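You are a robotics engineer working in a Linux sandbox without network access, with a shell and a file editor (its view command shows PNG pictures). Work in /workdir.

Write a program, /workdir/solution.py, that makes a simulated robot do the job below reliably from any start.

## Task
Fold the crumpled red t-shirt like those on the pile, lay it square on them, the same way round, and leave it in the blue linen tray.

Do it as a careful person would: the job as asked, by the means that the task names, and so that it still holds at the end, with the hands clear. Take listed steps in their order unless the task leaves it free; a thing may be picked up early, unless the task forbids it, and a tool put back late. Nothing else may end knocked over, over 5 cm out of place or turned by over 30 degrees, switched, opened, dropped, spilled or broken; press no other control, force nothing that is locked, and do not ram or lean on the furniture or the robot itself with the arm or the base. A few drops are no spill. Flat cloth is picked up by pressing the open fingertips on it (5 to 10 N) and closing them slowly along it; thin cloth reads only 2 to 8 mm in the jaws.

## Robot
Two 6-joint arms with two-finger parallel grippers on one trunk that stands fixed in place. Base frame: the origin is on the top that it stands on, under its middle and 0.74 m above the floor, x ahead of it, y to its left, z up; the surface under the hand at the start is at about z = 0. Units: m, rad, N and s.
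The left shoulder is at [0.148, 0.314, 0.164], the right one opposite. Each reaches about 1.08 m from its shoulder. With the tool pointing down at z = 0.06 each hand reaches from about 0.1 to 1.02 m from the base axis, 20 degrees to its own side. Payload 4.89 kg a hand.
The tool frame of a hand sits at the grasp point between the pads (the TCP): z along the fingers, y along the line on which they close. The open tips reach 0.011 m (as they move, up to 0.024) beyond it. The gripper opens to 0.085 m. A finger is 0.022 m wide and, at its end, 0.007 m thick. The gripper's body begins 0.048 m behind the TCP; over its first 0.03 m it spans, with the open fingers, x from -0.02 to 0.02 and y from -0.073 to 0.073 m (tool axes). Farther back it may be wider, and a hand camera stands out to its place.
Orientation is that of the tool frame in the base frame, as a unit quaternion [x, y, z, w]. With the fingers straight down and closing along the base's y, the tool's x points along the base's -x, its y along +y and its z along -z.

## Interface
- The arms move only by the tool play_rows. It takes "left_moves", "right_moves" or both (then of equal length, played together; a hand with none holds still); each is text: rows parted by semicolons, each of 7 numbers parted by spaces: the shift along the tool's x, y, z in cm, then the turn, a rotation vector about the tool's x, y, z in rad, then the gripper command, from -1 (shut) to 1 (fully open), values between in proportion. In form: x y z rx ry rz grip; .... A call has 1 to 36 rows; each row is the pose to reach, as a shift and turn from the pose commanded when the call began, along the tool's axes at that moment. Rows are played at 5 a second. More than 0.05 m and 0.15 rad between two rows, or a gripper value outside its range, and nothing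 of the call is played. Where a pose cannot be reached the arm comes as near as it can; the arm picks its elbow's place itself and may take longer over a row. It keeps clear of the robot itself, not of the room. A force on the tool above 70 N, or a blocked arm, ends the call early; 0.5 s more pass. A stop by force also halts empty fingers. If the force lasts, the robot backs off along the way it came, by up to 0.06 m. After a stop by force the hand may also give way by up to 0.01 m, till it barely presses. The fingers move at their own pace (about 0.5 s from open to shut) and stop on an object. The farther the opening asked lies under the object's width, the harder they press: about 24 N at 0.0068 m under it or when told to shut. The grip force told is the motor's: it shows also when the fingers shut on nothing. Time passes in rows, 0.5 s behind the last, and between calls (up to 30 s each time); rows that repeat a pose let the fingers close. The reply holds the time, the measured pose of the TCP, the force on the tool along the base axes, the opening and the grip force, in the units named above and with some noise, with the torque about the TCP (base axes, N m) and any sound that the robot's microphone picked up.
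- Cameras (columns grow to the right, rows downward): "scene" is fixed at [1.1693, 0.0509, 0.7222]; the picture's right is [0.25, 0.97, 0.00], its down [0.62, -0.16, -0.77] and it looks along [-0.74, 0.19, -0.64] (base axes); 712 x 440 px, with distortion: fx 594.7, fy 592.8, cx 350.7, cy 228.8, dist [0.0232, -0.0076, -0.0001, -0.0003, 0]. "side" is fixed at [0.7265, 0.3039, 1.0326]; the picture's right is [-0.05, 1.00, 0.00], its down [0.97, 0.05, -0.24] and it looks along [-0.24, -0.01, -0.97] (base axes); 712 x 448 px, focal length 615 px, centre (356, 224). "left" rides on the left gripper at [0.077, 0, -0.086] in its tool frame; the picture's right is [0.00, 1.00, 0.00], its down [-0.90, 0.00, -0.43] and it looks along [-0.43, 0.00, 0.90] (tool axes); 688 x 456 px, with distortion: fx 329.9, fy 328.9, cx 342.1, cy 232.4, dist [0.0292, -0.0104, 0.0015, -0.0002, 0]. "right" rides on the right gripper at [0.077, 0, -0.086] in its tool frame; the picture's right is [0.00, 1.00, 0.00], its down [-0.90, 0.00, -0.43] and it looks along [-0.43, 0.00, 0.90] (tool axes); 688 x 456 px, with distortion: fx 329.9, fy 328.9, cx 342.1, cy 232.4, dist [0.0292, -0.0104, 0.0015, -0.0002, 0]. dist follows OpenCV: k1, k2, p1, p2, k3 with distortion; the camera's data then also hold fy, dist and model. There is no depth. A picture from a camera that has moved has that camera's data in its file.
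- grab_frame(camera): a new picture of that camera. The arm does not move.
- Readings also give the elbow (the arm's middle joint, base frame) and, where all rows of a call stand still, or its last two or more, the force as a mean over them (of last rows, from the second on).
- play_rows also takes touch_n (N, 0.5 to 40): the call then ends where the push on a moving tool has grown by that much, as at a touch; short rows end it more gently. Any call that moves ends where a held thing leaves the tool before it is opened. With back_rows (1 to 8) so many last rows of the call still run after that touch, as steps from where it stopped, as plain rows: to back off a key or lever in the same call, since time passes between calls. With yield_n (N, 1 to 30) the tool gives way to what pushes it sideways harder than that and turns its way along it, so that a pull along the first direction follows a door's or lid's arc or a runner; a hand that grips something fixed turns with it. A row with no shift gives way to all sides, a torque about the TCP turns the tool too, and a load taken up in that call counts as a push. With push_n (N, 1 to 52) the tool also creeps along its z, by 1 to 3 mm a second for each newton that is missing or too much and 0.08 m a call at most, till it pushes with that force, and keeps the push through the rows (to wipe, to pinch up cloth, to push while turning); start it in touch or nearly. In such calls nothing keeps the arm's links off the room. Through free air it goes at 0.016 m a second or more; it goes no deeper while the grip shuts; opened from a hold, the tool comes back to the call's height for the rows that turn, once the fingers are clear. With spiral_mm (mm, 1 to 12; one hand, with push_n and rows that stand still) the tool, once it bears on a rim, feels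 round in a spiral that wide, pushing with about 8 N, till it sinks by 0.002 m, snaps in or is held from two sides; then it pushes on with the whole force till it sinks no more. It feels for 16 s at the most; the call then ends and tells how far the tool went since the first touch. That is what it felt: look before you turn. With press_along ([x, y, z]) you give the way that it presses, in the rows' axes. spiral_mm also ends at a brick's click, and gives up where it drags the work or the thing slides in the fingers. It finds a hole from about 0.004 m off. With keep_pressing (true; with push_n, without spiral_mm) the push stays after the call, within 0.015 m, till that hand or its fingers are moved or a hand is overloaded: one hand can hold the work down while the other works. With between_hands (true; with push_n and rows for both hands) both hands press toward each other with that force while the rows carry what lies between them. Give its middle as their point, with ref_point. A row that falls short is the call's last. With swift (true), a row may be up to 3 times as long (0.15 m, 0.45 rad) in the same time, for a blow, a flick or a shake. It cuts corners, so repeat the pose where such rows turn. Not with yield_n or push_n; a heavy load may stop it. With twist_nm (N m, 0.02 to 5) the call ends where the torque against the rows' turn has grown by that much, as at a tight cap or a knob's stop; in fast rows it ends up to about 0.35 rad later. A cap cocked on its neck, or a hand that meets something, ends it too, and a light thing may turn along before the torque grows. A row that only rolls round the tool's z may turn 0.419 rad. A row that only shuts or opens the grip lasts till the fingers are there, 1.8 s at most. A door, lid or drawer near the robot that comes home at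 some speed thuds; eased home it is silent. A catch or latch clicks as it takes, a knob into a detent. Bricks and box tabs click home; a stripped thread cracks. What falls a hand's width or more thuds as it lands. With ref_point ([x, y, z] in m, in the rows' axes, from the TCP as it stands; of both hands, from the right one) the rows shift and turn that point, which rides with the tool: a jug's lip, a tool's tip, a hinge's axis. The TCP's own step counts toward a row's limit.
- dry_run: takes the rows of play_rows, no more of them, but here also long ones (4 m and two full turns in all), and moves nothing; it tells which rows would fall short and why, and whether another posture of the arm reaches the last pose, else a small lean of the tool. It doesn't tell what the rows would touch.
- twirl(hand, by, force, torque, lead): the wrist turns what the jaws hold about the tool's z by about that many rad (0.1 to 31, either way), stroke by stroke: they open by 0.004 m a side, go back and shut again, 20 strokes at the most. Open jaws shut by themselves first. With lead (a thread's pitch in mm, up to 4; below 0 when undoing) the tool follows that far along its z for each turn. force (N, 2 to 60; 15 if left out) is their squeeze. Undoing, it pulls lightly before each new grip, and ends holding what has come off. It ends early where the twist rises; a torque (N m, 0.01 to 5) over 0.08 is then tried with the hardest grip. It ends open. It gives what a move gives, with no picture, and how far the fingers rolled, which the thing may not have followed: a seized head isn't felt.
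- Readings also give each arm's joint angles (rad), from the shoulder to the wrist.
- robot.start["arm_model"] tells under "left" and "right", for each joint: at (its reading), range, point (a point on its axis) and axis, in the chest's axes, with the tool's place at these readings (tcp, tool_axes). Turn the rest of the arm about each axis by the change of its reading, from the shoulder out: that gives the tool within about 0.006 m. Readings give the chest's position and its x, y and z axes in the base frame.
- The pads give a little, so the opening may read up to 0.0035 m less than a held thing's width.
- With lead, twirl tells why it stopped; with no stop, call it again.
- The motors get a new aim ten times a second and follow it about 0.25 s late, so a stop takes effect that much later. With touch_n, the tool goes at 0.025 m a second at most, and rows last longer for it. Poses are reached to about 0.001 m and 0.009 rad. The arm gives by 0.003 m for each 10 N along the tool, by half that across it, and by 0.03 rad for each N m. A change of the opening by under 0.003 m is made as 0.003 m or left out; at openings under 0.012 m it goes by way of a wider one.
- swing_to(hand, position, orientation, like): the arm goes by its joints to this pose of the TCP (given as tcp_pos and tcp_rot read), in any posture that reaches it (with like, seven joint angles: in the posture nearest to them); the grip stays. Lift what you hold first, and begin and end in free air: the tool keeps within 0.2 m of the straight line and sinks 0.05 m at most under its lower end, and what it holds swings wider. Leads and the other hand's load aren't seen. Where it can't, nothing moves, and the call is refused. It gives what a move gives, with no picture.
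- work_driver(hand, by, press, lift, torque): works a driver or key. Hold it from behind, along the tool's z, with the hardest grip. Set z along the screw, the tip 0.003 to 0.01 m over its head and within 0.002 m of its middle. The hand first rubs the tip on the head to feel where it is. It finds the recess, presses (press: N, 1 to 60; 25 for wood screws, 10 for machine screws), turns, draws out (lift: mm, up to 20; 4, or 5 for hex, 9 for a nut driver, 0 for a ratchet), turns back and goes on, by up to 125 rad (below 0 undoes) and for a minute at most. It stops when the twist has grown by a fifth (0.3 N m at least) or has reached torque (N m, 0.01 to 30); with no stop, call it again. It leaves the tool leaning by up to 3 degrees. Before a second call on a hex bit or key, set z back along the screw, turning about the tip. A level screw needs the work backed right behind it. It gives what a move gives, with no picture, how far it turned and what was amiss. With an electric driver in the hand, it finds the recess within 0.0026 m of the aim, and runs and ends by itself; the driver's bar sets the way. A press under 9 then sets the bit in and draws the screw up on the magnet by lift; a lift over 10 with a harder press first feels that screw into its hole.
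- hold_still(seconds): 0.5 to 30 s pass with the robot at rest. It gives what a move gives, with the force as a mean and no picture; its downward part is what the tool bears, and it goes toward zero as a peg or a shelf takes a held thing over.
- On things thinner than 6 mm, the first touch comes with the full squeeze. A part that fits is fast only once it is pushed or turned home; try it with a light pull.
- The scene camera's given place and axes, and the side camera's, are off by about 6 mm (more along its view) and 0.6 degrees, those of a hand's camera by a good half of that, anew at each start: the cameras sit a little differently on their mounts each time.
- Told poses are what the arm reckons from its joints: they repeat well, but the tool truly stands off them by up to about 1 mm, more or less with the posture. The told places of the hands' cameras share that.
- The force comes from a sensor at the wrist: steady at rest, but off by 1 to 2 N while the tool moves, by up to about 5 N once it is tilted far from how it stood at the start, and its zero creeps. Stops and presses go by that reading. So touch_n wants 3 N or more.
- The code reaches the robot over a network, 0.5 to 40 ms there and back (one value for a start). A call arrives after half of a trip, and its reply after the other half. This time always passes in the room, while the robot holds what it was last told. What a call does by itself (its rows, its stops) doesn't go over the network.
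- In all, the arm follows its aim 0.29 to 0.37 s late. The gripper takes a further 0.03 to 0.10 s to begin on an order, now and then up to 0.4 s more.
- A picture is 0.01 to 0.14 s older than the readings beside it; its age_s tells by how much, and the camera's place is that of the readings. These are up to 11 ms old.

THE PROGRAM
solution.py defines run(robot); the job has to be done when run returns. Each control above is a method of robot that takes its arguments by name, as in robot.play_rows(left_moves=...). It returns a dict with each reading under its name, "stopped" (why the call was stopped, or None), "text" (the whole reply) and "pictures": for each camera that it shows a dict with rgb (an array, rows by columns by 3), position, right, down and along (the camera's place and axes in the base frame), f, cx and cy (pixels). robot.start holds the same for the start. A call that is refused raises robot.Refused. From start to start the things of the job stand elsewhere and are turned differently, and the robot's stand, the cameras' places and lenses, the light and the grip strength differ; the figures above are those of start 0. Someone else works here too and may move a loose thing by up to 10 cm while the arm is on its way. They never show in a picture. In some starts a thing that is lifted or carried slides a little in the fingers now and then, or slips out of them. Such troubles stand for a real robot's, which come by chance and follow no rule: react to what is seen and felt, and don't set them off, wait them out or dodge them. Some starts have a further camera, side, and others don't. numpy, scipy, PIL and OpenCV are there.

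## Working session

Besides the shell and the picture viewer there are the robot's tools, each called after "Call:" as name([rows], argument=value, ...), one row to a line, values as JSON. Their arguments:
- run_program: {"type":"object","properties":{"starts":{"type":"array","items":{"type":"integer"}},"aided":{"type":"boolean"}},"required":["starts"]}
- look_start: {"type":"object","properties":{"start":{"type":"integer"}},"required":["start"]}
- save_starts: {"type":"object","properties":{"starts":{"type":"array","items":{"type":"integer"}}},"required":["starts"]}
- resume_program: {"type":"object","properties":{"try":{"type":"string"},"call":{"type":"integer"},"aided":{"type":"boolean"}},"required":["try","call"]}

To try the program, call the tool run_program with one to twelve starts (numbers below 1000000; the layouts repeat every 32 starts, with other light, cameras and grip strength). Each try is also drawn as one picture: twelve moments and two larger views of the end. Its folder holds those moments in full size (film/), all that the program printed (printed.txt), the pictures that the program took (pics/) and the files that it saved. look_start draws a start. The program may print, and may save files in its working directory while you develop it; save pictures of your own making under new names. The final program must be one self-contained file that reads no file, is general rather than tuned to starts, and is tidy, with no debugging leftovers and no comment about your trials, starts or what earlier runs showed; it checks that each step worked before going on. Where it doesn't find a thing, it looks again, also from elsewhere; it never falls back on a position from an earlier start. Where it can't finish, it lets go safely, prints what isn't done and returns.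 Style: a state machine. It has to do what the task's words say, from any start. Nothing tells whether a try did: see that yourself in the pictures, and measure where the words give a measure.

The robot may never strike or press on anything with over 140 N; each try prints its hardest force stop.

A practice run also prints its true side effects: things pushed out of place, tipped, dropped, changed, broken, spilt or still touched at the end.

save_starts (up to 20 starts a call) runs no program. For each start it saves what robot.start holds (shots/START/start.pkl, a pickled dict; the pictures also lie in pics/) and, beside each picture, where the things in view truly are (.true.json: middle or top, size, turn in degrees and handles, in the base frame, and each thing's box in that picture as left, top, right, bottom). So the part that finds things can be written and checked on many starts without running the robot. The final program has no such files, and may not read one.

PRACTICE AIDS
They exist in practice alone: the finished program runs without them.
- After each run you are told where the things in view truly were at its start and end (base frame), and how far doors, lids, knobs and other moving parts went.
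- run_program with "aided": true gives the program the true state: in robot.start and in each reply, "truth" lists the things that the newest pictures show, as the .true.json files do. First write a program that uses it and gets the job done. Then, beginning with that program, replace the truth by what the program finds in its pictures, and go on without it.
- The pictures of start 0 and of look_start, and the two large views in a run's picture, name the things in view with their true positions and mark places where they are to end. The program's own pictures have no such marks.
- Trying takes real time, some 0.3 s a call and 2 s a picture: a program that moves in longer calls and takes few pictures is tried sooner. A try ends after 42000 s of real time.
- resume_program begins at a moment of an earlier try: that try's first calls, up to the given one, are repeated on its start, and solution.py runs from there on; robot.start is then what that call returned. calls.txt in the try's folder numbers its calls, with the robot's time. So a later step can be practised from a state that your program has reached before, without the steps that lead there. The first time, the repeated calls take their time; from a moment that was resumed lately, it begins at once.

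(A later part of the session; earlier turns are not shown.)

```bash
cd /workdir; cat tools/pk.py tools/ms.py; python3 tools/pk.py runs/014_start34 runs/014_start37 runs/014_start46; ls view; cat real.sh build.sh
```

```text
# pk.py out-size run:pattern ... : top-down views of the pile in the pile's frame
import sys,glob,pickle,re,cv2,numpy as np
sys.path.insert(0,'/workdir'); import final as F
def top(files,pile,z,res=0.001,half=(0.25,0.21)):
    x,y=np.meshgrid(np.arange(half[0],-half[0],-res),np.arange(half[1],-half[1],-res),indexing='ij')
    P=pile.world(np.stack([x,y],-1)); out=[]
    for f in files:
        pic,clear=pickle.load(open(f[:-4]+'.pkl','rb')); im=cv2.imread(f)
        px,d=F.project(pic,np.dstack([P,np.full(x.shape,z)]).astype(np.float32))
        o=cv2.remap(im,px.astype(np.float32),None,cv2.INTER_CUBIC); o=(255*np.clip(o/255*1.5,0,1)**0.8).astype(np.uint8)
        to=lambda p:np.round(np.c_[(half[1]-p[:,1])/res,(half[0]-p[:,0])/res]).astype(np.int32)
        cv2.polylines(o,[to(F.PILE_OUTLINE)],True,(0,255,255),1); cv2.polylines(o,[to(F.box(F.PILE_HALF+0.015))],True,(0,255,0),1); cv2.polylines(o,[to(F.box(F.PILE_HALF-0.025))],True,(255,255,0),1)
        cv2.line(o,tuple(map(int,to(np.array([[0.2,0]]))[0])),tuple(map(int,to(np.array([[-0.2,0]]))[0])),(255,255,255),1)
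        cv2.putText(o,f.split('start')[-1],(4,16),0,0.55,(0,0,255),2); out.append(o)
    return out
if __name__=='__main__':
    out=[]
    for run in sys.argv[1:]:
        log=open(run+'/log.txt').read(); 
        for m in re.finditer(r'#(\d+) STATE check',log):
            n=int(m[1]); p=re.findall(r'pile \(([^)]*)\)',log[:m.start()])[-1].split(','); pile=F.Frame([float(p[0]),float(p[1])],np.radians(float(p[2])))
            fs=sorted(glob.glob(run+'/r*.jpg')); k=lambda f:int(f.split('/')[-1][1:4])
            before=[f for f in fs if k(f)<=n and 'peel' not in f][-1:]; after=[f for f in fs if k(f)>n][:1]
            out+=top(before,pile,0.043)+top(after,pile,0.062)
            t=re.search(r'TRUTH (.*)',log[m.start():])
            if t:
                t=eval(t[1])[0]; print(run,'corners',np.round(pile.local(t['corners']),3).tolist(),'neck',np.round(pile.local(t['neck']),3),'own',np.round(pile.local(t['own_corners']),3).tolist(),'top',t['top_z'])
    out+=[out[0]*0]*(-len(out)%4)
    cv2.imwrite('/workdir/view/o.jpg',np.vstack([np.hstack(out[i:i+4]) for i in range(0,len(out),4)]),[1,88])
# ms.py runs... : the half folded shirt at its last measure, in the shirt's frame, with grasps and truth
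import sys,glob,re,pickle,cv2,numpy as np
sys.path.insert(0,'/workdir'); import final as F
out=[]
for run in sys.argv[1:]:
  for st in sorted(glob.glob(run+'/s*_fetch_tray.pkl')):
    J=pickle.load(open(st,'rb'))['job']; fr=F.Frame(*J['shirt'][1:]); n=int(st.split('/')[-1][1:4]); side=J['side']; J.setdefault('grasps',J.get('packet') and J['packet'][0])
    fs=[f for f in sorted(glob.glob(run+'/r*_measure*.jpg')) if n-6<int(f.split('/')[-1][1:4])<=n]; res=0.00095
    x,y=np.meshgrid(np.arange(0.70,0.24,-res),np.arange(0.18,-0.28,-res),indexing='ij'); P=fr.world(np.stack([x,side*y],-1)); best=None
    for f in fs:
        pic,clear=pickle.load(open(f[:-4]+'.pkl','rb')); im=cv2.imread(f); clear=cv2.imdecode(clear,0)
        px,d=F.project(pic,np.dstack([P,np.full(x.shape,0.012)]).astype(np.float32)); px=px.astype(np.float32)
        k=cv2.remap(clear,px,None,0); o=cv2.remap(im,px,None,cv2.INTER_CUBIC); sc=k.mean()-0.3*np.linalg.norm(np.array(pic['position'])-[*fr.world([0.47,0]),0])
        if best is None or sc>best[0]: best=sc,o
    o=best[1].astype('f4'); red=o[...,2]>1.4*o[...,1]; o=(255*np.clip(o/np.median(o[...,2][red])*0.72,0,1)**1.3).astype('u1')
    to=lambda p:np.round(np.c_[(0.18-side*p[:,1])/res,(0.70-p[:,0])/res]).astype(np.int32)
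    cv2.polylines(o,[to(F.folded_outline(side,0.282))],True,(0,255,255),1)
    for p in to(np.array(J['grasps'])): cv2.circle(o,tuple(map(int,p)),5,(0,255,0),1)
    for p in to(fr.local(J['laid'])): cv2.circle(o,tuple(map(int,p)),5,(255,255,0),1)
    log=open(run+'/log.txt').read(); m=[m for m in re.finditer(r'#(\d+) +truth open \S+ neck (\[.*?\]) own (\[\[.*?\]\])',log) if int(m[1])<=n]
    if m:
        q=fr.local([eval(m[-1][2])]+eval(m[-1][3])); print(run,side,'grasps',np.round(J['grasps'],3).tolist(),'truth',q.round(3).tolist())
        for p in to(q): cv2.circle(o,tuple(map(int,p)),3,(255,0,255),-1)
    cv2.putText(o,run.split('/')[-1],(4,16),0,0.55,(0,0,255),2); out.append(o)
out+=[out[0]*0]*(-len(out)%4)
cv2.imwrite('/workdir/view/o.jpg',np.vstack([np.hstack(out[i:i+4]) for i in range(0,len(out),4)]),[1,88])
runs/014_start34 corners [[-0.129, 0.122], [-0.132, -0.148], [0.2, -0.145], [0.169, 0.142]] neck [-0.141 -0.03 ] own [[-0.001, -0.042], [-0.045, 0.111], [-0.016, -0.025], [0.012, 0.045]] top 0.09
runs/014_start37 corners [[-0.143, -0.14], [0.213, -0.13], [0.166, 0.165], [-0.155, 0.132]] neck [-0.158  0.018] own [[-0.048, -0.033], [-0.115, 0.113], [-0.034, -0.027], [-0.012, 0.033]] top 0.083
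runs/014_start46 corners [[-0.172, 0.148], [-0.138, -0.142], [0.189, -0.129], [0.158, 0.156]] neck [-0.176 -0.001] own [[-0.106, -0.105], [-0.067, 0.0], [-0.051, -0.033], [-0.03, 0.038]] top 0.082
a.jpg
o.jpg
o.png
ov_scene0.jpg
ov_scene1.jpg
ov_side0.jpg
ov_side1.jpg
p.jpg
#!/bin/sh
# real.sh "DEV options" [extra src]
cd /workdir; o=$1; shift; ./build.sh "$@"; cp devsol.py solution.py; echo "DEV.update($o)" >> solution.py
#!/bin/sh
cd /workdir/src; cat a_arms.py b_eyes.py c_job.py > /workdir/final.py; cat /workdir/final.py dev.py "$@" > /workdir/devsol.py
```

View /workdir/view/o.jpg

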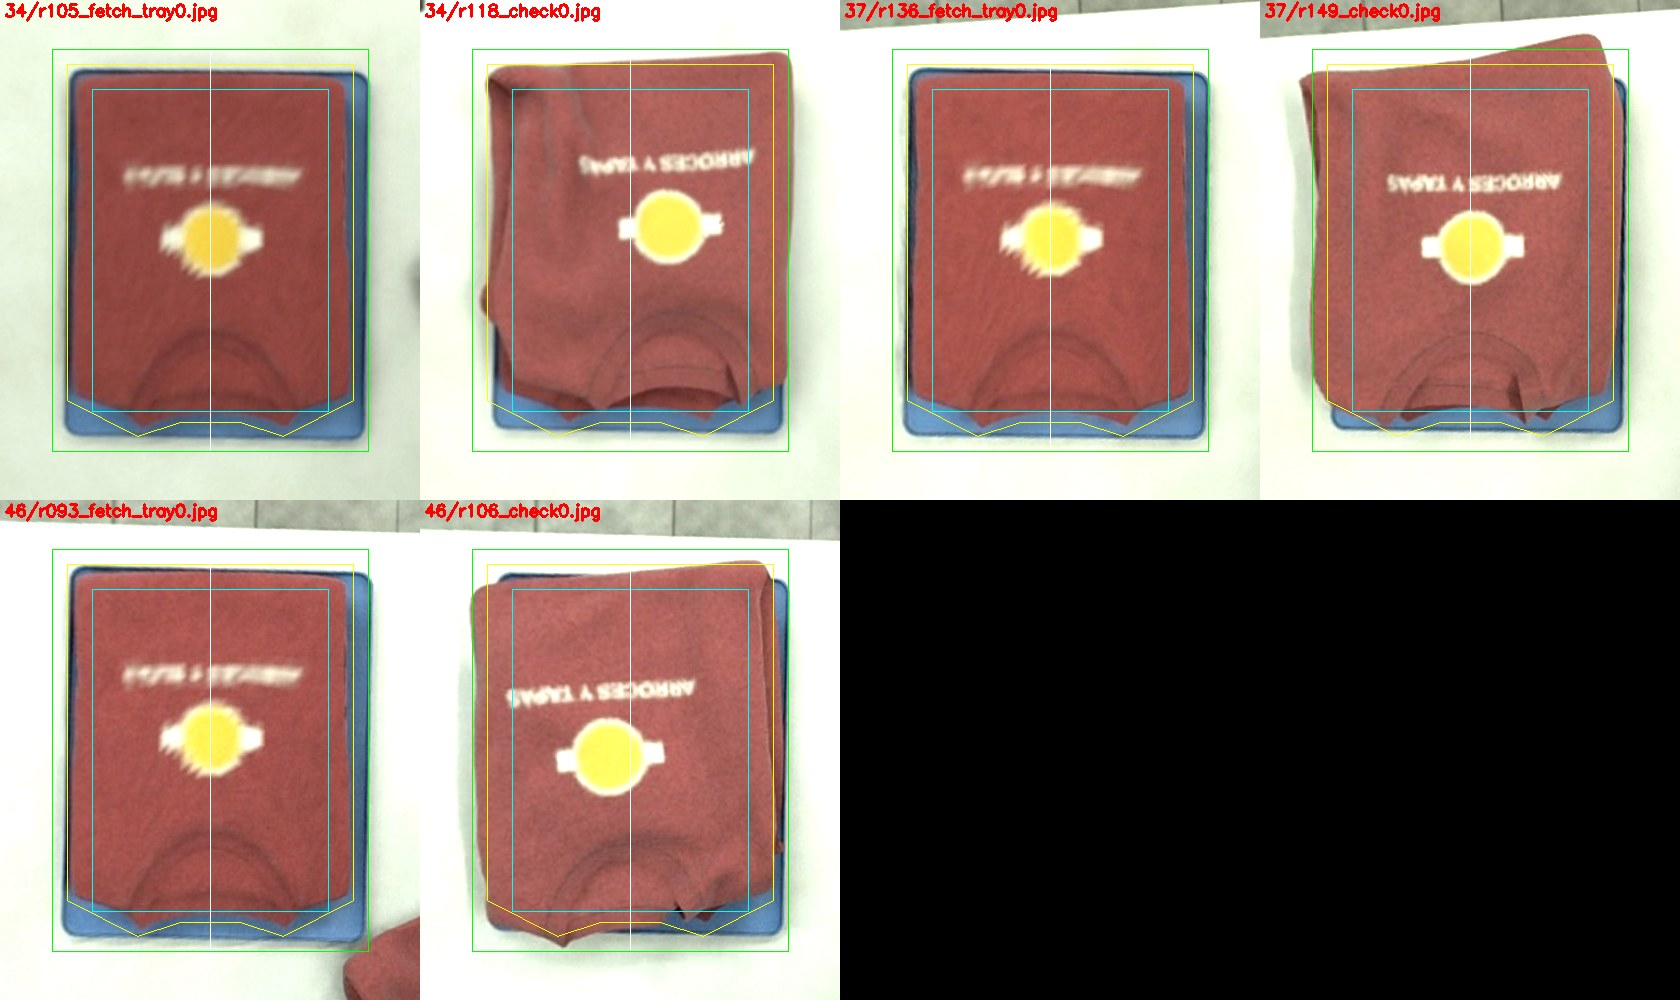

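```bash
cd /workdir; python3 tools/ms.py runs/014_start34 runs/014_start37 runs/014_start46; for s in 34 37 46; do sed -n '/STATE fold_side/,$p' runs/014_start$s/log.txt | grep -v "truth open\|tray (" | cut -c1-200 ; done
```

```text
runs/014_start34 1 grasps [[0.542, 0.108], [0.346, 0.114]] truth [[0.635, -0.005], [0.55, -0.176], [0.542, 0.076], [0.498, -0.019], [0.536, -0.161]]
runs/014_start37 1 grasps [[0.567, 0.111], [0.338, 0.111]] truth [[0.64, 0.005], [0.499, -0.207], [0.592, 0.093], [0.511, -0.043], [0.543, -0.08]]
runs/014_start37 1 grasps [[0.555, 0.106], [0.331, 0.108]] truth [[0.638, 0.003], [0.491, -0.208], [0.593, 0.092], [0.507, -0.044], [0.538, -0.081]]
runs/014_start46 -1 grasps [[0.554, -0.11], [0.329, -0.11]] truth [[0.64, 0.001], [0.577, -0.093], [0.529, 0.216], [0.517, 0.111], [0.491, 0.05]]
 5520s t=133.7 #73 STATE fold_side
 5520s t=133.7 #73   edge from [0.3, 0.0] way (0, 1): 0.238
 5520s t=133.7 #73   straight (0.263,0.190,-61.6) side 1
 5558s t=137.8 #74   play  | [0.468, 0.28, 0.026] F[-0.6, -0.3, 0.1] g0.0424 | [0.782, -0.09, 0.027] F[0.9, -0.1, 1.1] g0.0432
 5685s t=140.9 #75   play  | [0.451, 0.266, 0.04] F[0.3, -0.4, -1.0] g0.0032 | [0.766, -0.104, 0.04] F[0.2, -0.3, 0.9] g0.004
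 5752s t=143.2 #77   play  | [0.361, 0.22, 0.034] F[0.7, -0.1, 1.3] g0.0032 | [0.499, -0.243, 0.036] F[1.2, 0.7, 2.0] g0.0044
 5798s t=145.9 #79   play  | [0.322, 0.198, 0.144] F[-0.1, 0.0, -1.0] g0.0432 | [0.46, -0.263, 0.145] F[0.9, 0.2, 0.5] g0.0424
 5798s t=145.9 #79 STATE fold_hem
 5803s t=147.6 #80   play  | [0.401, -0.023, 0.578] F[-0.2, 0.3, -0.4] g0.0852 | [0.4, -0.478, 0.578] F[1.2, 0.0, 1.0] g0.0852
 5807s t=147.6 #82   cloth area 0.238 hidden 0.0003 up False letters False at [0.379, -0.109]
 5807s t=147.6 #82   match (0.281,0.197,-64.3) iou 0.965
 5807s t=147.6 #82   edge from [0.06, 0.0] way (0, 1): 0.133
 5807s t=147.6 #82   edge from [0.18, 0.0] way (0, 1): 0.146
 5807s t=147.6 #82   edge from [0.3, 0.0] way (0, 1): 0.145
 5807s t=147.6 #82   edge from [0.42, 0.0] way (0, 1): 0.144
 5807s t=147.6 #82   edge from [0.54, 0.0] way (0, 1): 0.146
 5807s t=147.6 #82   edge from [0.55, 0.08] way (1, 0): 0.099
 5807s t=147.6 #82   edge from [0.55, 0.06] way (1, 0): 0.098
 5807s t=147.6 #82   edge from [0.55, -0.06] way (1, 0): 0.096
 5807s t=147.6 #82   edge from [0.55, -0.08] way (1, 0): 0.094
 5807s t=147.6 #82   squared (0.274,0.195,-63.1) side 1
 5807s t=147.6 #82   edge from [0.07, 0.0] way (0, -1): 0.216
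 5807s t=147.6 #82   edge from [0.12, 0.123] way (-1, 0): 0.126
 5807s t=147.6 #82   edge from [0.12, -0.191] way (-1, 0): 0.125
 5857s t=152.8 #83   play  | [0.39, 0.235, 0.026] F[-1.2, 0.6, 7.5] g0.0432 | [0.108, 0.099, 0.032] F[0.4, 0.3, -0.4] g0.0432
 6097s t=160.9 #84   play  | [0.398, 0.215, 0.04] F[-0.2, -0.2, -0.9] g0.0044 | [0.119, 0.08, 0.046] F[0.7, 0.7, -0.8] g0.0048
 6187s t=164.2 #86   play  | [0.621, -0.217, 0.04] F[-0.6, 1.5, 4.1] g0.0044 | [0.347, -0.362, 0.041] F[0.0, 1.3, 2.0] g0.0048
 6266s t=166.1 #88   play  | [0.64, -0.256, 0.149] F[-0.1, -0.1, 0.1] g0.0424 | [0.368, -0.402, 0.148] F[0.6, 0.7, -0.9] g0.0432
 6266s t=166.1 #88 STATE measure
 6301s t=168.3 #89   play  | [0.42, -0.064, 0.45] F[0.1, -0.3, -0.1] g0.0852 | [0.421, -0.437, 0.449] F[0.3, 0.4, 1.2] g0.0848
 6306s t=168.3 #91   cloth area 0.129 hidden 0.0000 up False letters False at [0.447, -0.24]
 6306s t=168.3 #91   match (0.293,0.192,-65.1) iou 0.927
 6306s t=168.3 #91   edge from [0.35, 0.0] way (0, 1): 0.161
 6306s t=168.3 #91   edge from [0.41, 0.0] way (0, 1): 0.156
 6306s t=168.3 #91   edge from [0.47, 0.0] way (0, 1): 0.146
 6306s t=168.3 #91   edge from [0.53, 0.0] way (0, 1): 0.143
 6306s t=168.3 #91   edge from [0.59, 0.0] way (0, 1): 0.141
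 6306s t=168.3 #91   edge from [0.55, 0.08] way (1, 0): 0.088
 6306s t=168.3 #91   edge from [0.55, 0.06] way (1, 0): 0.092
 6306s t=168.3 #91   edge from [0.55, -0.06] way (1, 0): 0.091
 6306s t=168.3 #91   edge from [0.55, -0.08] way (1, 0): 0.089
 6306s t=168.3 #91   squared (0.287,0.197,-64.3) side 1
 6306s t=168.3 #91   edge from [0.45, 0.1] way (-1, 0): 0.146
 6306s t=168.3 #91   edge from [0.45, -0.1] way (-1, 0): 0.154
 6306s t=168.3 #91   edge from [0.542, 0.0] way (0, 1): 0.141
 6306s t=168.3 #91   edge from [0.346, 0.0] way (0, 1): 0.155
 6306s t=168.3 #91   edge from [0.341, 0.0] way (0, -1): 0.247
 6306s t=168.3 #91 STATE fetch_tray
 6324s t=172.1 #92   play  | [0.556, 0.454, 0.53] F[-0.1, -0.3, -0.3] g0.0852 | [0.407, -0.419, 0.444] F[0.8, 0.4, 0.0] g0.0848
 6351s t=177.1 #94   play  | [0.555, 0.456, 0.528] F[-0.1, -0.5, -0.2] g0.0852 | [0.406, -0.42, 0.445] F[0.8, 0.3, -0.1] g0.0848
 6364s t=179.5 #96   play  | [0.574, 0.637, 0.072] F[-0.3, -0.7, -0.7] g0.0592 | [0.406, -0.42, 0.445] F[0.6, 0.2, -0.2] g0.0848
 6377s t=182.2 #97   play touch_n | [0.573, 0.646, 0.029] F[0.2, -0.8, 0.8] g0.0592 | [0.406, -0.42, 0.445] F[0.5, 0.1, -0.4] g0.0848 STOP stopped in row 3 (left hand): the force on the tool changed b
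 6386s t=184.0 #98   play  | [0.573, 0.597, 0.139] F[-0.2, 0.2, -1.6] g0.0592 | [0.406, -0.42, 0.445] F[0.5, 0.3, -0.1] g0.0848
 6392s t=185.6 #99   play  | [0.556, 0.455, 0.528] F[-0.3, 0.1, -0.4] g0.0848 | [0.406, -0.42, 0.445] F[0.7, 0.2, -0.1] g0.0848
 6403s t=188.1 #101   play  | [0.572, 0.641, 0.07] F[-0.5, -0.6, -0.7] g0.0596 | [0.406, -0.42, 0.445] F[0.9, 0.4, -0.5] g0.0848
 6416s t=190.7 #102   play touch_n | [0.572, 0.655, 0.025] F[0.4, 1.8, 2.0] g0.0596 | [0.406, -0.42, 0.445] F[0.9, 0.4, -0.4] g0.0848
 6444s t=195.3 #103   play  | [0.576, 0.353, 0.21] F[-0.4, -0.4, -1.5] g0.0596 | [0.406, -0.42, 0.445] F[0.8, 0.3, -0.5] g0.0848
 6451s t=196.8 #104   play  | [0.558, 0.187, 0.529] F[0.1, -0.1, -0.8] g0.0852 | [0.406, -0.42, 0.445] F[0.8, 0.4, -0.2] g0.0848
 6454s t=196.8 #105   pile (0.561,0.199,361.2)
 6454s t=196.8 #105 STATE drape
 6498s t=204.6 #106   play  | [0.569, -0.048, 0.034] F[-0.6, 0.5, 2.6] g0.0608 | [0.653, -0.229, 0.032] F[0.6, 1.7, 1.6] g0.0608
 6679s t=208.6 #107   play  | [0.546, -0.056, 0.039] F[-0.2, -0.4, 0.5] g0.0052 | [0.631, -0.239, 0.037] F[-0.6, 1.5, 0.7] g0.0088
 6790s t=211.2 #109   play  | [0.456, -0.099, 0.189] F[0.1, -0.7, -0.2] g0.0052 | [0.538, -0.284, 0.189] F[0.2, 0.4, -1.9] g0.0084
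 6797s t=211.2 #111   left_behind False scoop 0.033 0.45 0.027 truth [0.553, -0.377, 0.027]
 7082s t=216.7 #112   play  | [0.688, 0.257, 0.574] F[-2.1, 0.2, 0.7] g0.0048 | [0.473, 0.255, 0.566] F[3.1, -1.3, 2.0] g0.0072
 7291s t=221.7 #114   play  | [0.691, 0.333, 0.081] F[-0.5, -1.0, 3.3] g0.0048 | [0.477, 0.34, 0.08] F[1.2, -3.1, 2.7] g0.0072
 7370s t=223.9 #116   play  | [0.693, 0.351, 0.192] F[0.1, 0.2, 0.1] g0.0236 | [0.479, 0.352, 0.192] F[0.8, 0.2, 1.9] g0.0232
 7370s t=223.9 #116 STATE check
 7381s t=227.3 #117   play  | [0.556, 0.178, 0.529] F[0.1, -0.1, -0.6] g0.0852 | [0.4, -0.42, 0.447] F[0.4, 1.1, 0.6] g0.0852
 7382s t=227.3 #118     TRUTH [{'name': 'red staff t-shirt', 'centre': [0.601, 0.199, 0.055], 'corners': [[0.429, 0.318, 0.071], [0.432, 0.048, 0.039], [0.764, 0.058, 0.045], [0.727, 0.345, 0.077]], '
 7383s t=227.3 #118   flaws {'sticking out': 1.06, 'off the middle': 1.87, 'too far along': 0.4}
 7383s t=227.3 #118 TROUBLE check: off the middle
 7383s t=227.3 #118 STATE take_back
 7383s t=227.3 #118 END
 7165s t=192.9 #92 STATE fold_side
 7165s t=192.9 #92   edge from [0.3, 0.0] way (0, 1): 0.208
 7165s t=192.9 #92   straight (0.165,-0.004,-40.1) side 1
 7197s t=197.0 #93   play  | [0.291, 0.15, 0.025] F[0.5, -0.1, 0.0] g0.0432 | [0.757, -0.054, 0.026] F[-0.7, 1.3, 2.2] g0.0428
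 7299s t=200.4 #94   play  | [0.282, 0.131, 0.039] F[0.8, 0.0, 0.0] g0.0032 | [0.748, -0.073, 0.04] F[-1.7, 0.9, 1.1] g0.0028
 7374s t=202.8 #96   play  | [0.23, 0.078, 0.034] F[0.4, 0.3, 0.9] g0.0032 | [0.527, -0.333, 0.036] F[-0.6, 1.7, 2.0] g0.0028
 7422s t=204.8 #98   play  | [0.201, 0.044, 0.144] F[0.4, 0.3, -0.2] g0.042 | [0.495, -0.367, 0.144] F[0.3, 0.9, 1.4] g0.0428
 7422s t=204.8 #98 STATE fold_hem
 7438s t=207.6 #99   play  | [0.459, -0.024, 0.578] F[0.9, 0.3, -1.1] g0.0852 | [0.458, -0.477, 0.579] F[-1.0, 0.7, 1.5] g0.0852
 7442s t=207.6 #101   cloth area 0.229 hidden 0.0000 up False letters False at [0.379, -0.219]
 7442s t=207.6 #101   match (0.168,0.012,-41.0) iou 0.910
 7442s t=207.6 #101   edge from [0.06, 0.0] way (0, 1): 0.141
 7442s t=207.6 #101   edge from [0.18, 0.0] way (0, 1): 0.143
 7442s t=207.6 #101   edge from [0.3, 0.0] way (0, 1): 0.141
 7442s t=207.6 #101   edge from [0.42, 0.0] way (0, 1): 0.138
 7442s t=207.6 #101   edge from [0.54, 0.0] way (0, 1): 0.136
 7442s t=207.6 #101   edge from [0.55, 0.08] way (1, 0): 0.111
 7442s t=207.6 #101   edge from [0.55, 0.06] way (1, 0): 0.107
 7442s t=207.6 #101   edge from [0.55, -0.06] way (1, 0): 0.105
 7442s t=207.6 #101   edge from [0.55, -0.08] way (1, 0): 0.100
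 7442s t=207.6 #101   squared (0.176,0.005,-41.7) side 1
 7442s t=207.6 #101   edge from [0.07, 0.0] way (0, -1): 0.231
 7442s t=207.6 #101   edge from [0.12, 0.123] way (-1, 0): 0.150
 7442s t=207.6 #101   edge from [0.12, -0.2] way (-1, 0): 0.126
 7471s t=212.0 #102   play  | [0.252, 0.102, 0.025] F[-0.4, 0.6, 4.0] g0.0424 | [0.057, -0.145, 0.032] F[0.2, 1.5, 0.9] g0.0424
 7578s t=215.4 #103   play  | [0.269, 0.09, 0.038] F[0.5, -0.2, -0.3] g0.0032 | [0.074, -0.157, 0.045] F[0.7, 0.9, 1.2] g0.0004
 7635s t=217.0 #105   play  | [0.269, 0.09, 0.038] F[0.7, 0.0, -0.4] g0.0032 | [0.07, -0.161, 0.033] F[0.2, 0.5, 1.0] g0.0432
 7914s t=223.3 #107   play push_n | [0.269, 0.09, 0.038] F[0.8, -0.2, -0.2] g0.0032 | [0.069, -0.162, 0.028] F[1.3, 0.9, 7.1] g0.0044
 8056s t=226.7 #108   play  | [0.663, -0.267, 0.039] F[0.6, 0.0, 0.0] g0.0032 | [0.44, -0.497, 0.039] F[-1.2, 0.7, 2.7] g0.002
 8140s t=228.6 #110   play  | [0.693, -0.29, 0.146] F[1.7, -0.5, -1.5] g0.0428 | [0.472, -0.527, 0.15] F[-0.5, 0.5, 0.7] g0.0428
 8140s t=228.6 #110 STATE measure
 8173s t=231.3 #111   play  | [0.497, -0.064, 0.449] F[0.5, 0.3, -0.7] g0.0848 | [0.497, -0.437, 0.45] F[-1.1, -0.1, 0.7] g0.0852
 8177s t=231.3 #113   cloth area 0.124 hidden 0.0000 up False letters False at [0.496, -0.327]
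 8177s t=231.3 #113   match (0.197,0.025,-44.9) iou 0.955
 8177s t=231.3 #113   edge from [0.35, 0.0] way (0, 1): 0.144
 8177s t=231.3 #113   edge from [0.41, 0.0] way (0, 1): 0.141
 8177s t=231.3 #113   edge from [0.47, 0.0] way (0, 1): 0.141
 8177s t=231.3 #113   edge from [0.53, 0.0] way (0, 1): 0.139
 8177s t=231.3 #113   edge from [0.59, 0.0] way (0, 1): 0.138
 8177s t=231.3 #113   edge from [0.55, 0.08] way (1, 0): 0.098
 8177s t=231.3 #113   edge from [0.55, 0.06] way (1, 0): 0.096
 8177s t=231.3 #113   edge from [0.55, -0.06] way (1, 0): 0.095
 8177s t=231.3 #113   edge from [0.55, -0.08] way (1, 0): 0.089
 8177s t=231.3 #113   squared (0.182,0.013,-42.8) side 1
 8177s t=231.3 #113   edge from [0.45, 0.1] way (-1, 0): 0.154
 8177s t=231.3 #113   edge from [0.45, -0.1] way (-1, 0): 0.171
 8177s t=231.3 #113   edge from [0.567, 0.0] way (0, 1): 0.144
 8177s t=231.3 #113   edge from [0.338, 0.0] way (0, 1): 0.144
 8177s t=231.3 #113   edge from [0.324, 0.0] way (0, -1): 0.215
 8177s t=231.3 #113 STATE fetch_tray
 8192s t=234.4 #114   play  | [0.577, 0.418, 0.529] F[0.4, -0.6, -0.2] g0.0848 | [0.407, -0.421, 0.445] F[-0.6, 1.2, 0.7] g0.0852
 8222s t=239.3 #116   play  | [0.576, 0.418, 0.529] F[0.4, -0.1, 0.2] g0.0848 | [0.406, -0.42, 0.445] F[-0.2, 1.2, 1.5] g0.0852
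 8234s t=241.7 #118   play  | [0.612, 0.596, 0.072] F[-0.1, -0.9, 1.5] g0.0596 | [0.406, -0.42, 0.445] F[-0.2, 1.3, 1.2] g0.0852
 8246s t=244.3 #119   play touch_n | [0.61, 0.607, 0.023] F[-0.2, -0.8, 1.4] g0.0596 | [0.406, -0.42, 0.445] F[-0.5, 1.2, 1.0] g0.0852
 8283s t=248.8 #120   play  | [0.586, 0.313, 0.212] F[-0.2, -0.7, 1.2] g0.0596 | [0.406, -0.42, 0.445] F[-0.5, 1.2, 1.2] g0.0852
 8290s t=250.3 #121   play  | [0.554, 0.149, 0.528] F[0.4, -0.3, -0.6] g0.0852 | [0.406, -0.42, 0.445] F[0.2, 1.0, 0.7] g0.0852
 8291s t=250.3 #122   pile (0.558,0.180,355.5)
 8291s t=250.3 #122 STATE drape
 8340s t=257.0 #123   play  | [0.528, -0.112, 0.034] F[0.5, 1.7, -0.6] g0.06 | [0.698, -0.263, 0.032] F[0.5, 1.4, 3.4] g0.0596
 8731s t=265.5 #124   play  | [0.511, -0.13, 0.038] F[0.8, 1.0, -0.6] g0.006 | [0.682, -0.282, 0.037] F[0.4, 0.9, 1.1] g0.0028
 8805s t=267.1 #126   play  | [0.441, -0.199, 0.19] F[1.1, 1.3, -2.1] g0.006 | [0.612, -0.357, 0.19] F[0.6, 1.2, 0.8] g0.0028
 8876s t=268.8 #128   play  | [0.531, -0.109, 0.037] F[0.3, 0.8, -0.7] g0.0592 | [0.699, -0.264, 0.038] F[0.6, 0.4, 0.8] g0.06
 8941s t=270.6 #129   play  | [0.563, -0.073, 0.136] F[0.1, 1.3, -1.0] g0.0424 | [0.731, -0.23, 0.137] F[0.3, 1.1, 0.6] g0.0432
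 8941s t=270.6 #129 STATE measure
 8960s t=274.3 #130   play  | [0.496, -0.065, 0.449] F[1.0, 0.0, -0.5] g0.0852 | [0.495, -0.436, 0.449] F[-1.0, 0.7, 0.9] g0.0852
 8964s t=274.3 #132   cloth area 0.126 hidden 0.0000 up False letters False at [0.495, -0.325]
 8964s t=274.3 #132   match (0.190,0.022,-43.9) iou 0.941
 8964s t=274.3 #132   edge from [0.35, 0.0] way (0, 1): 0.138
 8964s t=274.3 #132   edge from [0.41, 0.0] way (0, 1): 0.139
 8964s t=274.3 #132   edge from [0.47, 0.0] way (0, 1): 0.141
 8964s t=274.3 #132   edge from [0.53, 0.0] way (0, 1): 0.140
 8964s t=274.3 #132   edge from [0.59, 0.0] way (0, 1): 0.144
 8964s t=274.3 #132   edge from [0.55, 0.08] way (1, 0): 0.104
 8964s t=274.3 #132   edge from [0.55, 0.06] way (1, 0): 0.101
 8964s t=274.3 #132   edge from [0.55, -0.06] way (1, 0): 0.096
 8964s t=274.3 #132   edge from [0.55, -0.08] way (1, 0): 0.092
 8964s t=274.3 #132   squared (0.178,0.004,-41.7) side 1
 8964s t=274.3 #132   edge from [0.45, 0.1] way (-1, 0): 0.161
 8964s t=274.3 #132   edge from [0.45, -0.1] way (-1, 0): 0.176
 8964s t=274.3 #132   edge from [0.555, 0.0] way (0, 1): 0.143
 8964s t=274.3 #132   edge from [0.331, 0.0] way (0, 1): 0.145
 8964s t=274.3 #132   edge from [0.319, 0.0] way (0, -1): 0.215
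 8964s t=274.3 #132 STATE fetch_tray
 8981s t=277.3 #133   play  | [0.552, 0.157, 0.529] F[0.5, 0.0, 0.1] g0.0852 | [0.406, -0.421, 0.445] F[0.6, 0.2, 0.4] g0.0852
 8998s t=280.0 #135   play  | [0.553, 0.158, 0.528] F[0.6, -0.3, -0.1] g0.0852 | [0.406, -0.42, 0.445] F[0.0, 0.5, 0.3] g0.0852
 9000s t=280.0 #136   pile (0.558,0.180,355.5)
 9000s t=280.0 #136 STATE drape
 9062s t=287.5 #137   play  | [0.521, -0.107, 0.032] F[-0.5, 2.5, 2.3] g0.06 | [0.688, -0.259, 0.033] F[-0.3, 1.6, 4.3] g0.0596
 9484s t=295.3 #138   play  | [0.505, -0.125, 0.036] F[0.5, 0.6, -0.3] g0.0064 | [0.67, -0.278, 0.038] F[1.0, 0.9, 0.0] g0.0052
 9595s t=297.9 #140   play  | [0.437, -0.202, 0.19] F[0.9, 1.2, -1.9] g0.0064 | [0.602, -0.354, 0.191] F[0.7, 0.2, 0.6] g0.0052
 9599s t=297.9 #142   left_behind False scoop 0.033 0.45 0.027 truth [0.644, -0.431, 0.048]
 9916s t=303.5 #143   play  | [0.693, 0.192, 0.573] F[-1.5, -0.1, -1.1] g0.0064 | [0.46, 0.21, 0.572] F[1.3, 0.5, 0.6] g0.0052
10288s t=309.2 #145   play  | [0.702, 0.294, 0.084] F[-0.7, -1.8, 2.5] g0.0064 | [0.461, 0.332, 0.079] F[1.4, -0.2, 3.9] g0.0032
10448s t=312.1 #147   play  | [0.704, 0.304, 0.19] F[0.3, -0.7, 1.1] g0.0232 | [0.464, 0.341, 0.184] F[-2.0, 0.3, 0.7] g0.0232
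10448s t=312.1 #147 STATE check
10487s t=317.2 #148   play  | [0.554, 0.157, 0.528] F[0.9, 0.3, -0.5] g0.0852 | [0.399, -0.421, 0.445] F[-0.4, 0.7, 1.9] g0.0848
10489s t=317.2 #149     TRUTH [{'name': 'red staff t-shirt', 'centre': [0.589, 0.179, 0.055], 'corners': [[0.404, 0.052, 0.05], [0.76, 0.034, 0.063], [0.736, 0.331, 0.07], [0.414, 0.324, 0.062]], 'top
10489s t=317.2 #149   flaws {'sticking out': 1.7, 'off the middle': 0.02, 'too far along': 0.3}
10489s t=317.2 #149 TROUBLE check: sticking out
10490s t=317.2 #149 STATE take_back
10490s t=317.2 #149 END
 4658s t=123.8 #60 STATE fold_side
 4658s t=123.8 #60   edge from [0.3, 0.0] way (0, -1): 0.236
 4658s t=123.8 #60   straight (0.731,0.011,-154.1) side -1
 4712s t=127.8 #61   play  | [0.635, 0.186, 0.025] F[-0.4, 0.5, 3.0] g0.0424 | [0.154, 0.113, 0.029] F[0.8, -0.9, 0.0] g0.0424
 5256s t=136.0 #62   play  | [0.638, 0.165, 0.039] F[0.4, -0.1, -0.1] g0.0029 | [0.159, 0.092, 0.043] F[0.3, -1.2, -0.9] g0.0029
 5374s t=138.5 #64   play  | [0.678, 0.102, 0.034] F[-0.6, 0.3, 1.4] g0.0029 | [0.316, -0.213, 0.034] F[-0.1, 0.3, 1.0] g0.0029
 5466s t=140.6 #66   play  | [0.698, 0.061, 0.145] F[-0.3, 0.5, -0.3] g0.0428 | [0.335, -0.254, 0.142] F[0.4, -1.1, -1.0] g0.0428
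 5466s t=140.6 #66 STATE fold_hem
 5477s t=143.1 #67   play  | [0.357, -0.022, 0.578] F[-0.6, 1.0, 0.3] g0.0852 | [0.358, -0.477, 0.578] F[-0.2, 0.2, -0.2] g0.0848
 5481s t=143.1 #69   cloth area 0.244 hidden 0.0013 up False letters False at [0.47, -0.155]
 5490s t=145.2 #70   play  | [0.408, 0.249, 0.579] F[-0.5, 0.6, 0.7] g0.0852 | [0.41, -0.204, 0.581] F[0.4, 0.4, -0.3] g0.0848
 5494s t=145.2 #72   cloth area 0.242 hidden 0.0000 up False letters False at [0.473, -0.155]
 5494s t=145.2 #72   match (0.735,0.018,-154.5) iou 0.942
 5494s t=145.2 #72   edge from [0.06, 0.0] way (0, -1): 0.144
 5494s t=145.2 #72   edge from [0.18, 0.0] way (0, -1): 0.151
 5494s t=145.2 #72   edge from [0.3, 0.0] way (0, -1): 0.144
 5494s t=145.2 #72   edge from [0.42, 0.0] way (0, -1): 0.143
 5494s t=145.2 #72   edge from [0.54, 0.0] way (0, -1): 0.139
 5494s t=145.2 #72   edge from [0.55, 0.08] way (1, 0): 0.105
 5494s t=145.2 #72   edge from [0.55, 0.06] way (1, 0): 0.101
 5494s t=145.2 #72   edge from [0.55, -0.06] way (1, 0): 0.103
 5494s t=145.2 #72   edge from [0.55, -0.08] way (1, 0): 0.101
 5494s t=145.2 #72   squared (0.728,0.020,-153.6) side -1
 5494s t=145.2 #72   edge from [0.07, 0.0] way (0, 1): 0.255
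 5494s t=145.2 #72   edge from [0.12, -0.123] way (-1, 0): 0.139
 5494s t=145.2 #72   edge from [0.12, 0.2] way (-1, 0): 0.115
 5537s t=149.9 #73   play  | [0.672, 0.134, 0.024] F[0.0, 0.9, 3.7] g0.0428 | [0.796, -0.162, 0.026] F[-0.1, 0.1, 0.1] g0.0424
 5809s t=158.2 #74   play  | [0.652, 0.126, 0.038] F[0.0, 0.3, -0.3] g0.0029 | [0.776, -0.17, 0.04] F[0.3, 0.1, -0.4] g0.0036
 5912s t=161.7 #76   play  | [0.191, -0.11, 0.038] F[0.7, 0.8, 1.1] g0.0029 | [0.351, -0.398, 0.039] F[0.6, -1.1, -0.8] g0.0036
 5978s t=164.2 #78   play  | [0.151, -0.128, 0.15] F[-0.2, 0.4, 0.2] g0.0428 | [0.311, -0.416, 0.148] F[0.6, -1.3, -2.0] g0.0428
 5978s t=164.2 #78 STATE measure
 5986s t=166.9 #79   play  | [0.31, -0.064, 0.449] F[-0.9, 0.2, 0.5] g0.0852 | [0.309, -0.437, 0.449] F[0.5, 0.1, -0.6] g0.0852
 5990s t=166.9 #81   cloth area 0.136 hidden 0.0009 up False letters False at [0.338, -0.227]
 5997s t=169.2 #82   play  | [0.344, 0.213, 0.579] F[-0.4, 0.0, 0.9] g0.0852 | [0.343, -0.239, 0.579] F[0.5, -0.1, -0.5] g0.0852
 5999s t=169.2 #84   cloth area 0.134 hidden 0.0000 up False letters False at [0.338, -0.23]
 6000s t=169.2 #84   match (0.731,0.011,-154.0) iou 0.942
 6000s t=169.2 #84   edge from [0.35, 0.0] way (0, -1): 0.150
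 6000s t=169.2 #84   edge from [0.41, 0.0] way (0, -1): 0.150
 6000s t=169.2 #84   edge from [0.47, 0.0] way (0, -1): 0.152
 6000s t=169.2 #84   edge from [0.53, 0.0] way (0, -1): 0.151
 6000s t=169.2 #84   edge from [0.59, 0.0] way (0, -1): 0.147
 6000s t=169.2 #84   edge from [0.55, 0.08] way (1, 0): 0.100
 6000s t=169.2 #84   edge from [0.55, 0.06] way (1, 0): 0.098
 6000s t=169.2 #84   edge from [0.55, -0.06] way (1, 0): 0.095
 6000s t=169.2 #84   edge from [0.55, -0.08] way (1, 0): 0.096
 6000s t=169.2 #84   squared (0.725,0.022,-153.3) side -1
 6000s t=169.2 #84   edge from [0.45, -0.1] way (-1, 0): 0.163
 6000s t=169.2 #84   edge from [0.45, 0.1] way (-1, 0): 0.163
 6000s t=169.2 #84   edge from [0.554, 0.0] way (0, -1): 0.143
 6000s t=169.2 #84   edge from [0.329, 0.0] way (0, -1): 0.143
 6000s t=169.2 #84   edge from [0.332, 0.0] way (0, 1): 0.251
 6000s t=169.2 #84 STATE fetch_tray
 6008s t=172.1 #85   play  | [0.612, 0.419, 0.528] F[-0.1, 0.3, 0.1] g0.0852 | [0.407, -0.42, 0.445] F[0.4, -0.9, -0.9] g0.0852
 6019s t=174.4 #87   play  | [0.612, 0.42, 0.528] F[-0.1, 0.6, -0.3] g0.0852 | [0.406, -0.42, 0.445] F[0.3, -0.8, -0.7] g0.0852
 6028s t=176.9 #89   play  | [0.63, 0.6, 0.071] F[-0.1, -0.4, -1.3] g0.0601 | [0.406, -0.42, 0.445] F[0.5, -0.6, -1.2] g0.0852
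 6036s t=179.5 #90   play touch_n | [0.629, 0.612, 0.024] F[-0.1, -1.0, -1.2] g0.0601 | [0.406, -0.42, 0.445] F[0.4, -0.8, -1.1] g0.0852
 6065s t=184.2 #91   play  | [0.633, 0.286, 0.21] F[0.3, -0.6, -2.0] g0.0605 | [0.406, -0.42, 0.445] F[0.3, -0.6, -1.2] g0.0852
 6071s t=185.7 #92   play  | [0.615, 0.118, 0.527] F[-0.3, 0.7, 0.0] g0.0852 | [0.406, -0.42, 0.445] F[0.7, -1.0, -1.0] g0.0852
 6072s t=185.7 #93   pile (0.618,0.146,1.9)
 6072s t=185.7 #93 STATE drape
 6098s t=190.0 #94   play  | [0.362, 0.004, 0.033] F[-1.3, 1.2, 1.2] g0.0595 | [0.166, -0.096, 0.032] F[-0.1, 0.1, 3.6] g0.0595
 6212s t=193.5 #95   play  | [0.373, -0.018, 0.038] F[-1.1, 1.1, 0.6] g0.0064 | [0.177, -0.119, 0.036] F[0.1, 0.9, 0.2] g0.006
 6291s t=195.2 #97   play  | [0.422, -0.109, 0.19] F[-1.1, 1.0, 0.5] g0.0064 | [0.221, -0.21, 0.19] F[0.7, 0.3, 0.2] g0.006
 6297s t=195.2 #99   left_behind False scoop 0.033 0.45 0.027 truth [0.16, -0.276, 0.033]
 6495s t=199.8 #100   play  | [0.75, 0.111, 0.566] F[-5.2, 1.2, -0.2] g0.0064 | [0.524, 0.07, 0.573] F[4.0, 0.8, -0.5] g0.0056
 6692s t=204.7 #102   play  | [0.765, 0.017, 0.081] F[-3.2, 0.8, -1.1] g0.006 | [0.528, -0.001, 0.081] F[2.7, 2.8, 2.2] g0.0056
 6766s t=206.6 #104   play  | [0.762, 0.002, 0.191] F[0.3, 0.1, -2.2] g0.0231 | [0.527, -0.02, 0.191] F[0.3, 1.0, 0.8] g0.0237
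 6766s t=206.6 #104 STATE check
 6774s t=208.8 #105   play  | [0.613, 0.122, 0.528] F[-0.9, 0.4, 0.1] g0.0848 | [0.4, -0.42, 0.445] F[0.3, -0.4, -0.1] g0.0852
 6777s t=208.8 #106     TRUTH [{'name': 'red staff t-shirt', 'centre': [0.639, 0.153, 0.056], 'corners': [[0.441, 0.288, 0.042], [0.485, 0.0, 0.048], [0.811, 0.023, 0.065], [0.771, 0.307, 0.05]], 'top
 6777s t=208.8 #106   flaws {'sticking out': 0.94, 'off the middle': 1.1, 'too far along': 0.62}
 6777s t=208.8 #106 TROUBLE check: off the middle
 6777s t=208.8 #106 STATE take_back
 6777s t=208.8 #106 END
```

View /workdir/view/o.jpg

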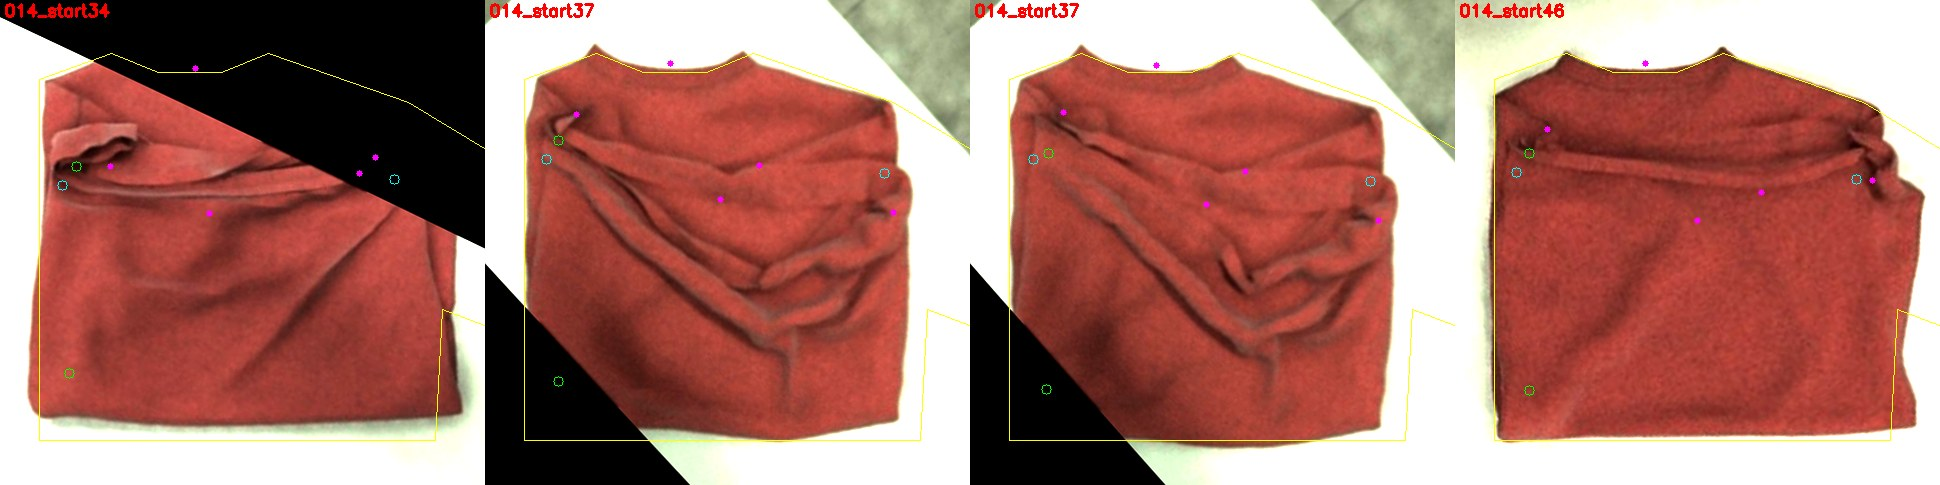

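```bash
cd /workdir; for r in runs/012_* runs/013_* runs/014_*; do echo $r $(ls $r | grep "^c.*drape" | tr '\n' ' '); done; ls runs/014_start46/pics | head -30; cat runs/014_start46/pics/$(ls runs/014_start46/pics | grep "scene.json" | head -1); python3 tools/pk.py runs/012_* runs/013_* runs/014_*
```

```text
runs/012_start0 c103_drape.jpg c105_drape.jpg c108_drape.jpg c110_drape.jpg
runs/012_start21 c091_drape.jpg c093_drape.jpg c096_drape.jpg c098_drape.jpg
runs/012_start3 c083_drape.jpg c085_drape.jpg c088_drape.jpg c090_drape.jpg
runs/012_start7
runs/013_start11 c103_drape.jpg c105_drape.jpg c108_drape.jpg c110_drape.jpg
runs/013_start13 c125_drape.jpg c127_drape.jpg c130_drape.jpg c132_drape.jpg
runs/013_start7 c086_drape.jpg c088_drape.jpg c091_drape.jpg c093_drape.jpg
runs/013_start8 c093_drape.jpg c095_drape.jpg c098_drape.jpg c100_drape.jpg
runs/014_start33
runs/014_start34 c108_drape.jpg c110_drape.jpg c113_drape.jpg c115_drape.jpg
runs/014_start37 c125_drape.jpg c127_drape.jpg c139_drape.jpg c141_drape.jpg c144_drape.jpg c146_drape.jpg
runs/014_start46 c096_drape.jpg c098_drape.jpg c101_drape.jpg c103_drape.jpg
000_left.json
000_left.png
000_right.json
000_right.png
000_scene.json
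000_scene.png
000_side.json
000_side.png
002_left.json
002_left.png
003_right.json
003_right.png
005_left.json
005_left.png
008_left.json
008_left.png
009_right.json
009_right.png
013_scene.json
013_scene.png
015_scene.json
015_scene.png
018_scene.json
018_scene.png
020_scene.json
020_scene.png
021_right.json
021_right.png
023_scene.json
023_scene.png
{"position": [1.108, 0.0889, 0.8394], "right": [0.2046, 0.9788, 0.0], "down": [0.7651, -0.16, -0.6237], "along": [-0.6105, 0.1276, -0.7816], "f": 585.3, "cx": 350.7, "cy": 228.8, "fy": 583.4, "dist": [0.0232, -0.0076, -0.0001, -0.0003, 0], "model": "radial", "age_s": 0.029}runs/012_start0 corners [[-0.161, -0.104], [0.168, -0.134], [0.201, 0.121], [-0.154, 0.153]] neck [-0.166  0.029] own [[-0.119, -0.09], [-0.062, -0.011], [-0.021, -0.046], [0.002, 0.033]] top 0.083
runs/012_start21 corners [[-0.156, 0.14], [-0.16, -0.139], [0.164, -0.132], [0.177, 0.125]] neck [-0.157  0.017] own [[-0.161, -0.126], [-0.106, -0.028], [-0.015, -0.046], [-0.006, 0.069]] top 0.082
runs/012_start3 corners [[-0.11, 0.144], [-0.157, -0.135], [0.19, -0.123], [0.182, 0.129]] neck [-0.15  -0.011] own [[-0.099, 0.046], [-0.098, 0.143], [0.008, -0.049], [-0.04, 0.092]] top 0.085
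runs/013_start11 corners [[-0.158, 0.134], [-0.136, -0.134], [0.173, -0.149], [0.255, 0.116]] neck [-0.154  0.011] own [[0.092, 0.002], [0.128, -0.019], [-0.02, -0.035], [-0.047, 0.014]] top 0.089
runs/013_start13 corners [[-0.119, 0.144], [-0.132, -0.116], [0.201, -0.123], [0.173, 0.142]] neck [-0.137  0.026] own [[0.114, 0.061], [0.108, -0.078], [0.001, -0.028], [-0.007, 0.059]] top 0.1
runs/013_start7 corners [[-0.133, 0.134], [-0.15, -0.114], [0.196, -0.109], [0.172, 0.144]] neck [-0.126  0.01 ] own [[-0.085, -0.026], [-0.1, 0.11], [-0.02, -0.045], [-0.02, 0.077]] top 0.1
runs/013_start8 corners [[-0.161, -0.106], [0.17, -0.111], [0.175, 0.134], [-0.164, 0.126]] neck [-0.163 -0.003] own [[-0.102, -0.034], [-0.095, 0.116], [-0.048, -0.012], [-0.038, 0.104]] top 0.087
runs/014_start34 corners [[-0.129, 0.122], [-0.132, -0.148], [0.2, -0.145], [0.169, 0.142]] neck [-0.141 -0.03 ] own [[-0.001, -0.042], [-0.045, 0.111], [-0.016, -0.025], [0.012, 0.045]] top 0.09
runs/014_start37 corners [[-0.143, -0.14], [0.213, -0.13], [0.166, 0.165], [-0.155, 0.132]] neck [-0.158  0.018] own [[-0.048, -0.033], [-0.115, 0.113], [-0.034, -0.027], [-0.012, 0.033]] top 0.083
runs/014_start46 corners [[-0.172, 0.148], [-0.138, -0.142], [0.189, -0.129], [0.158, 0.156]] neck [-0.176 -0.001] own [[-0.106, -0.105], [-0.067, 0.0], [-0.051, -0.033], [-0.03, 0.038]] top 0.082
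```

View /workdir/view/o.jpg

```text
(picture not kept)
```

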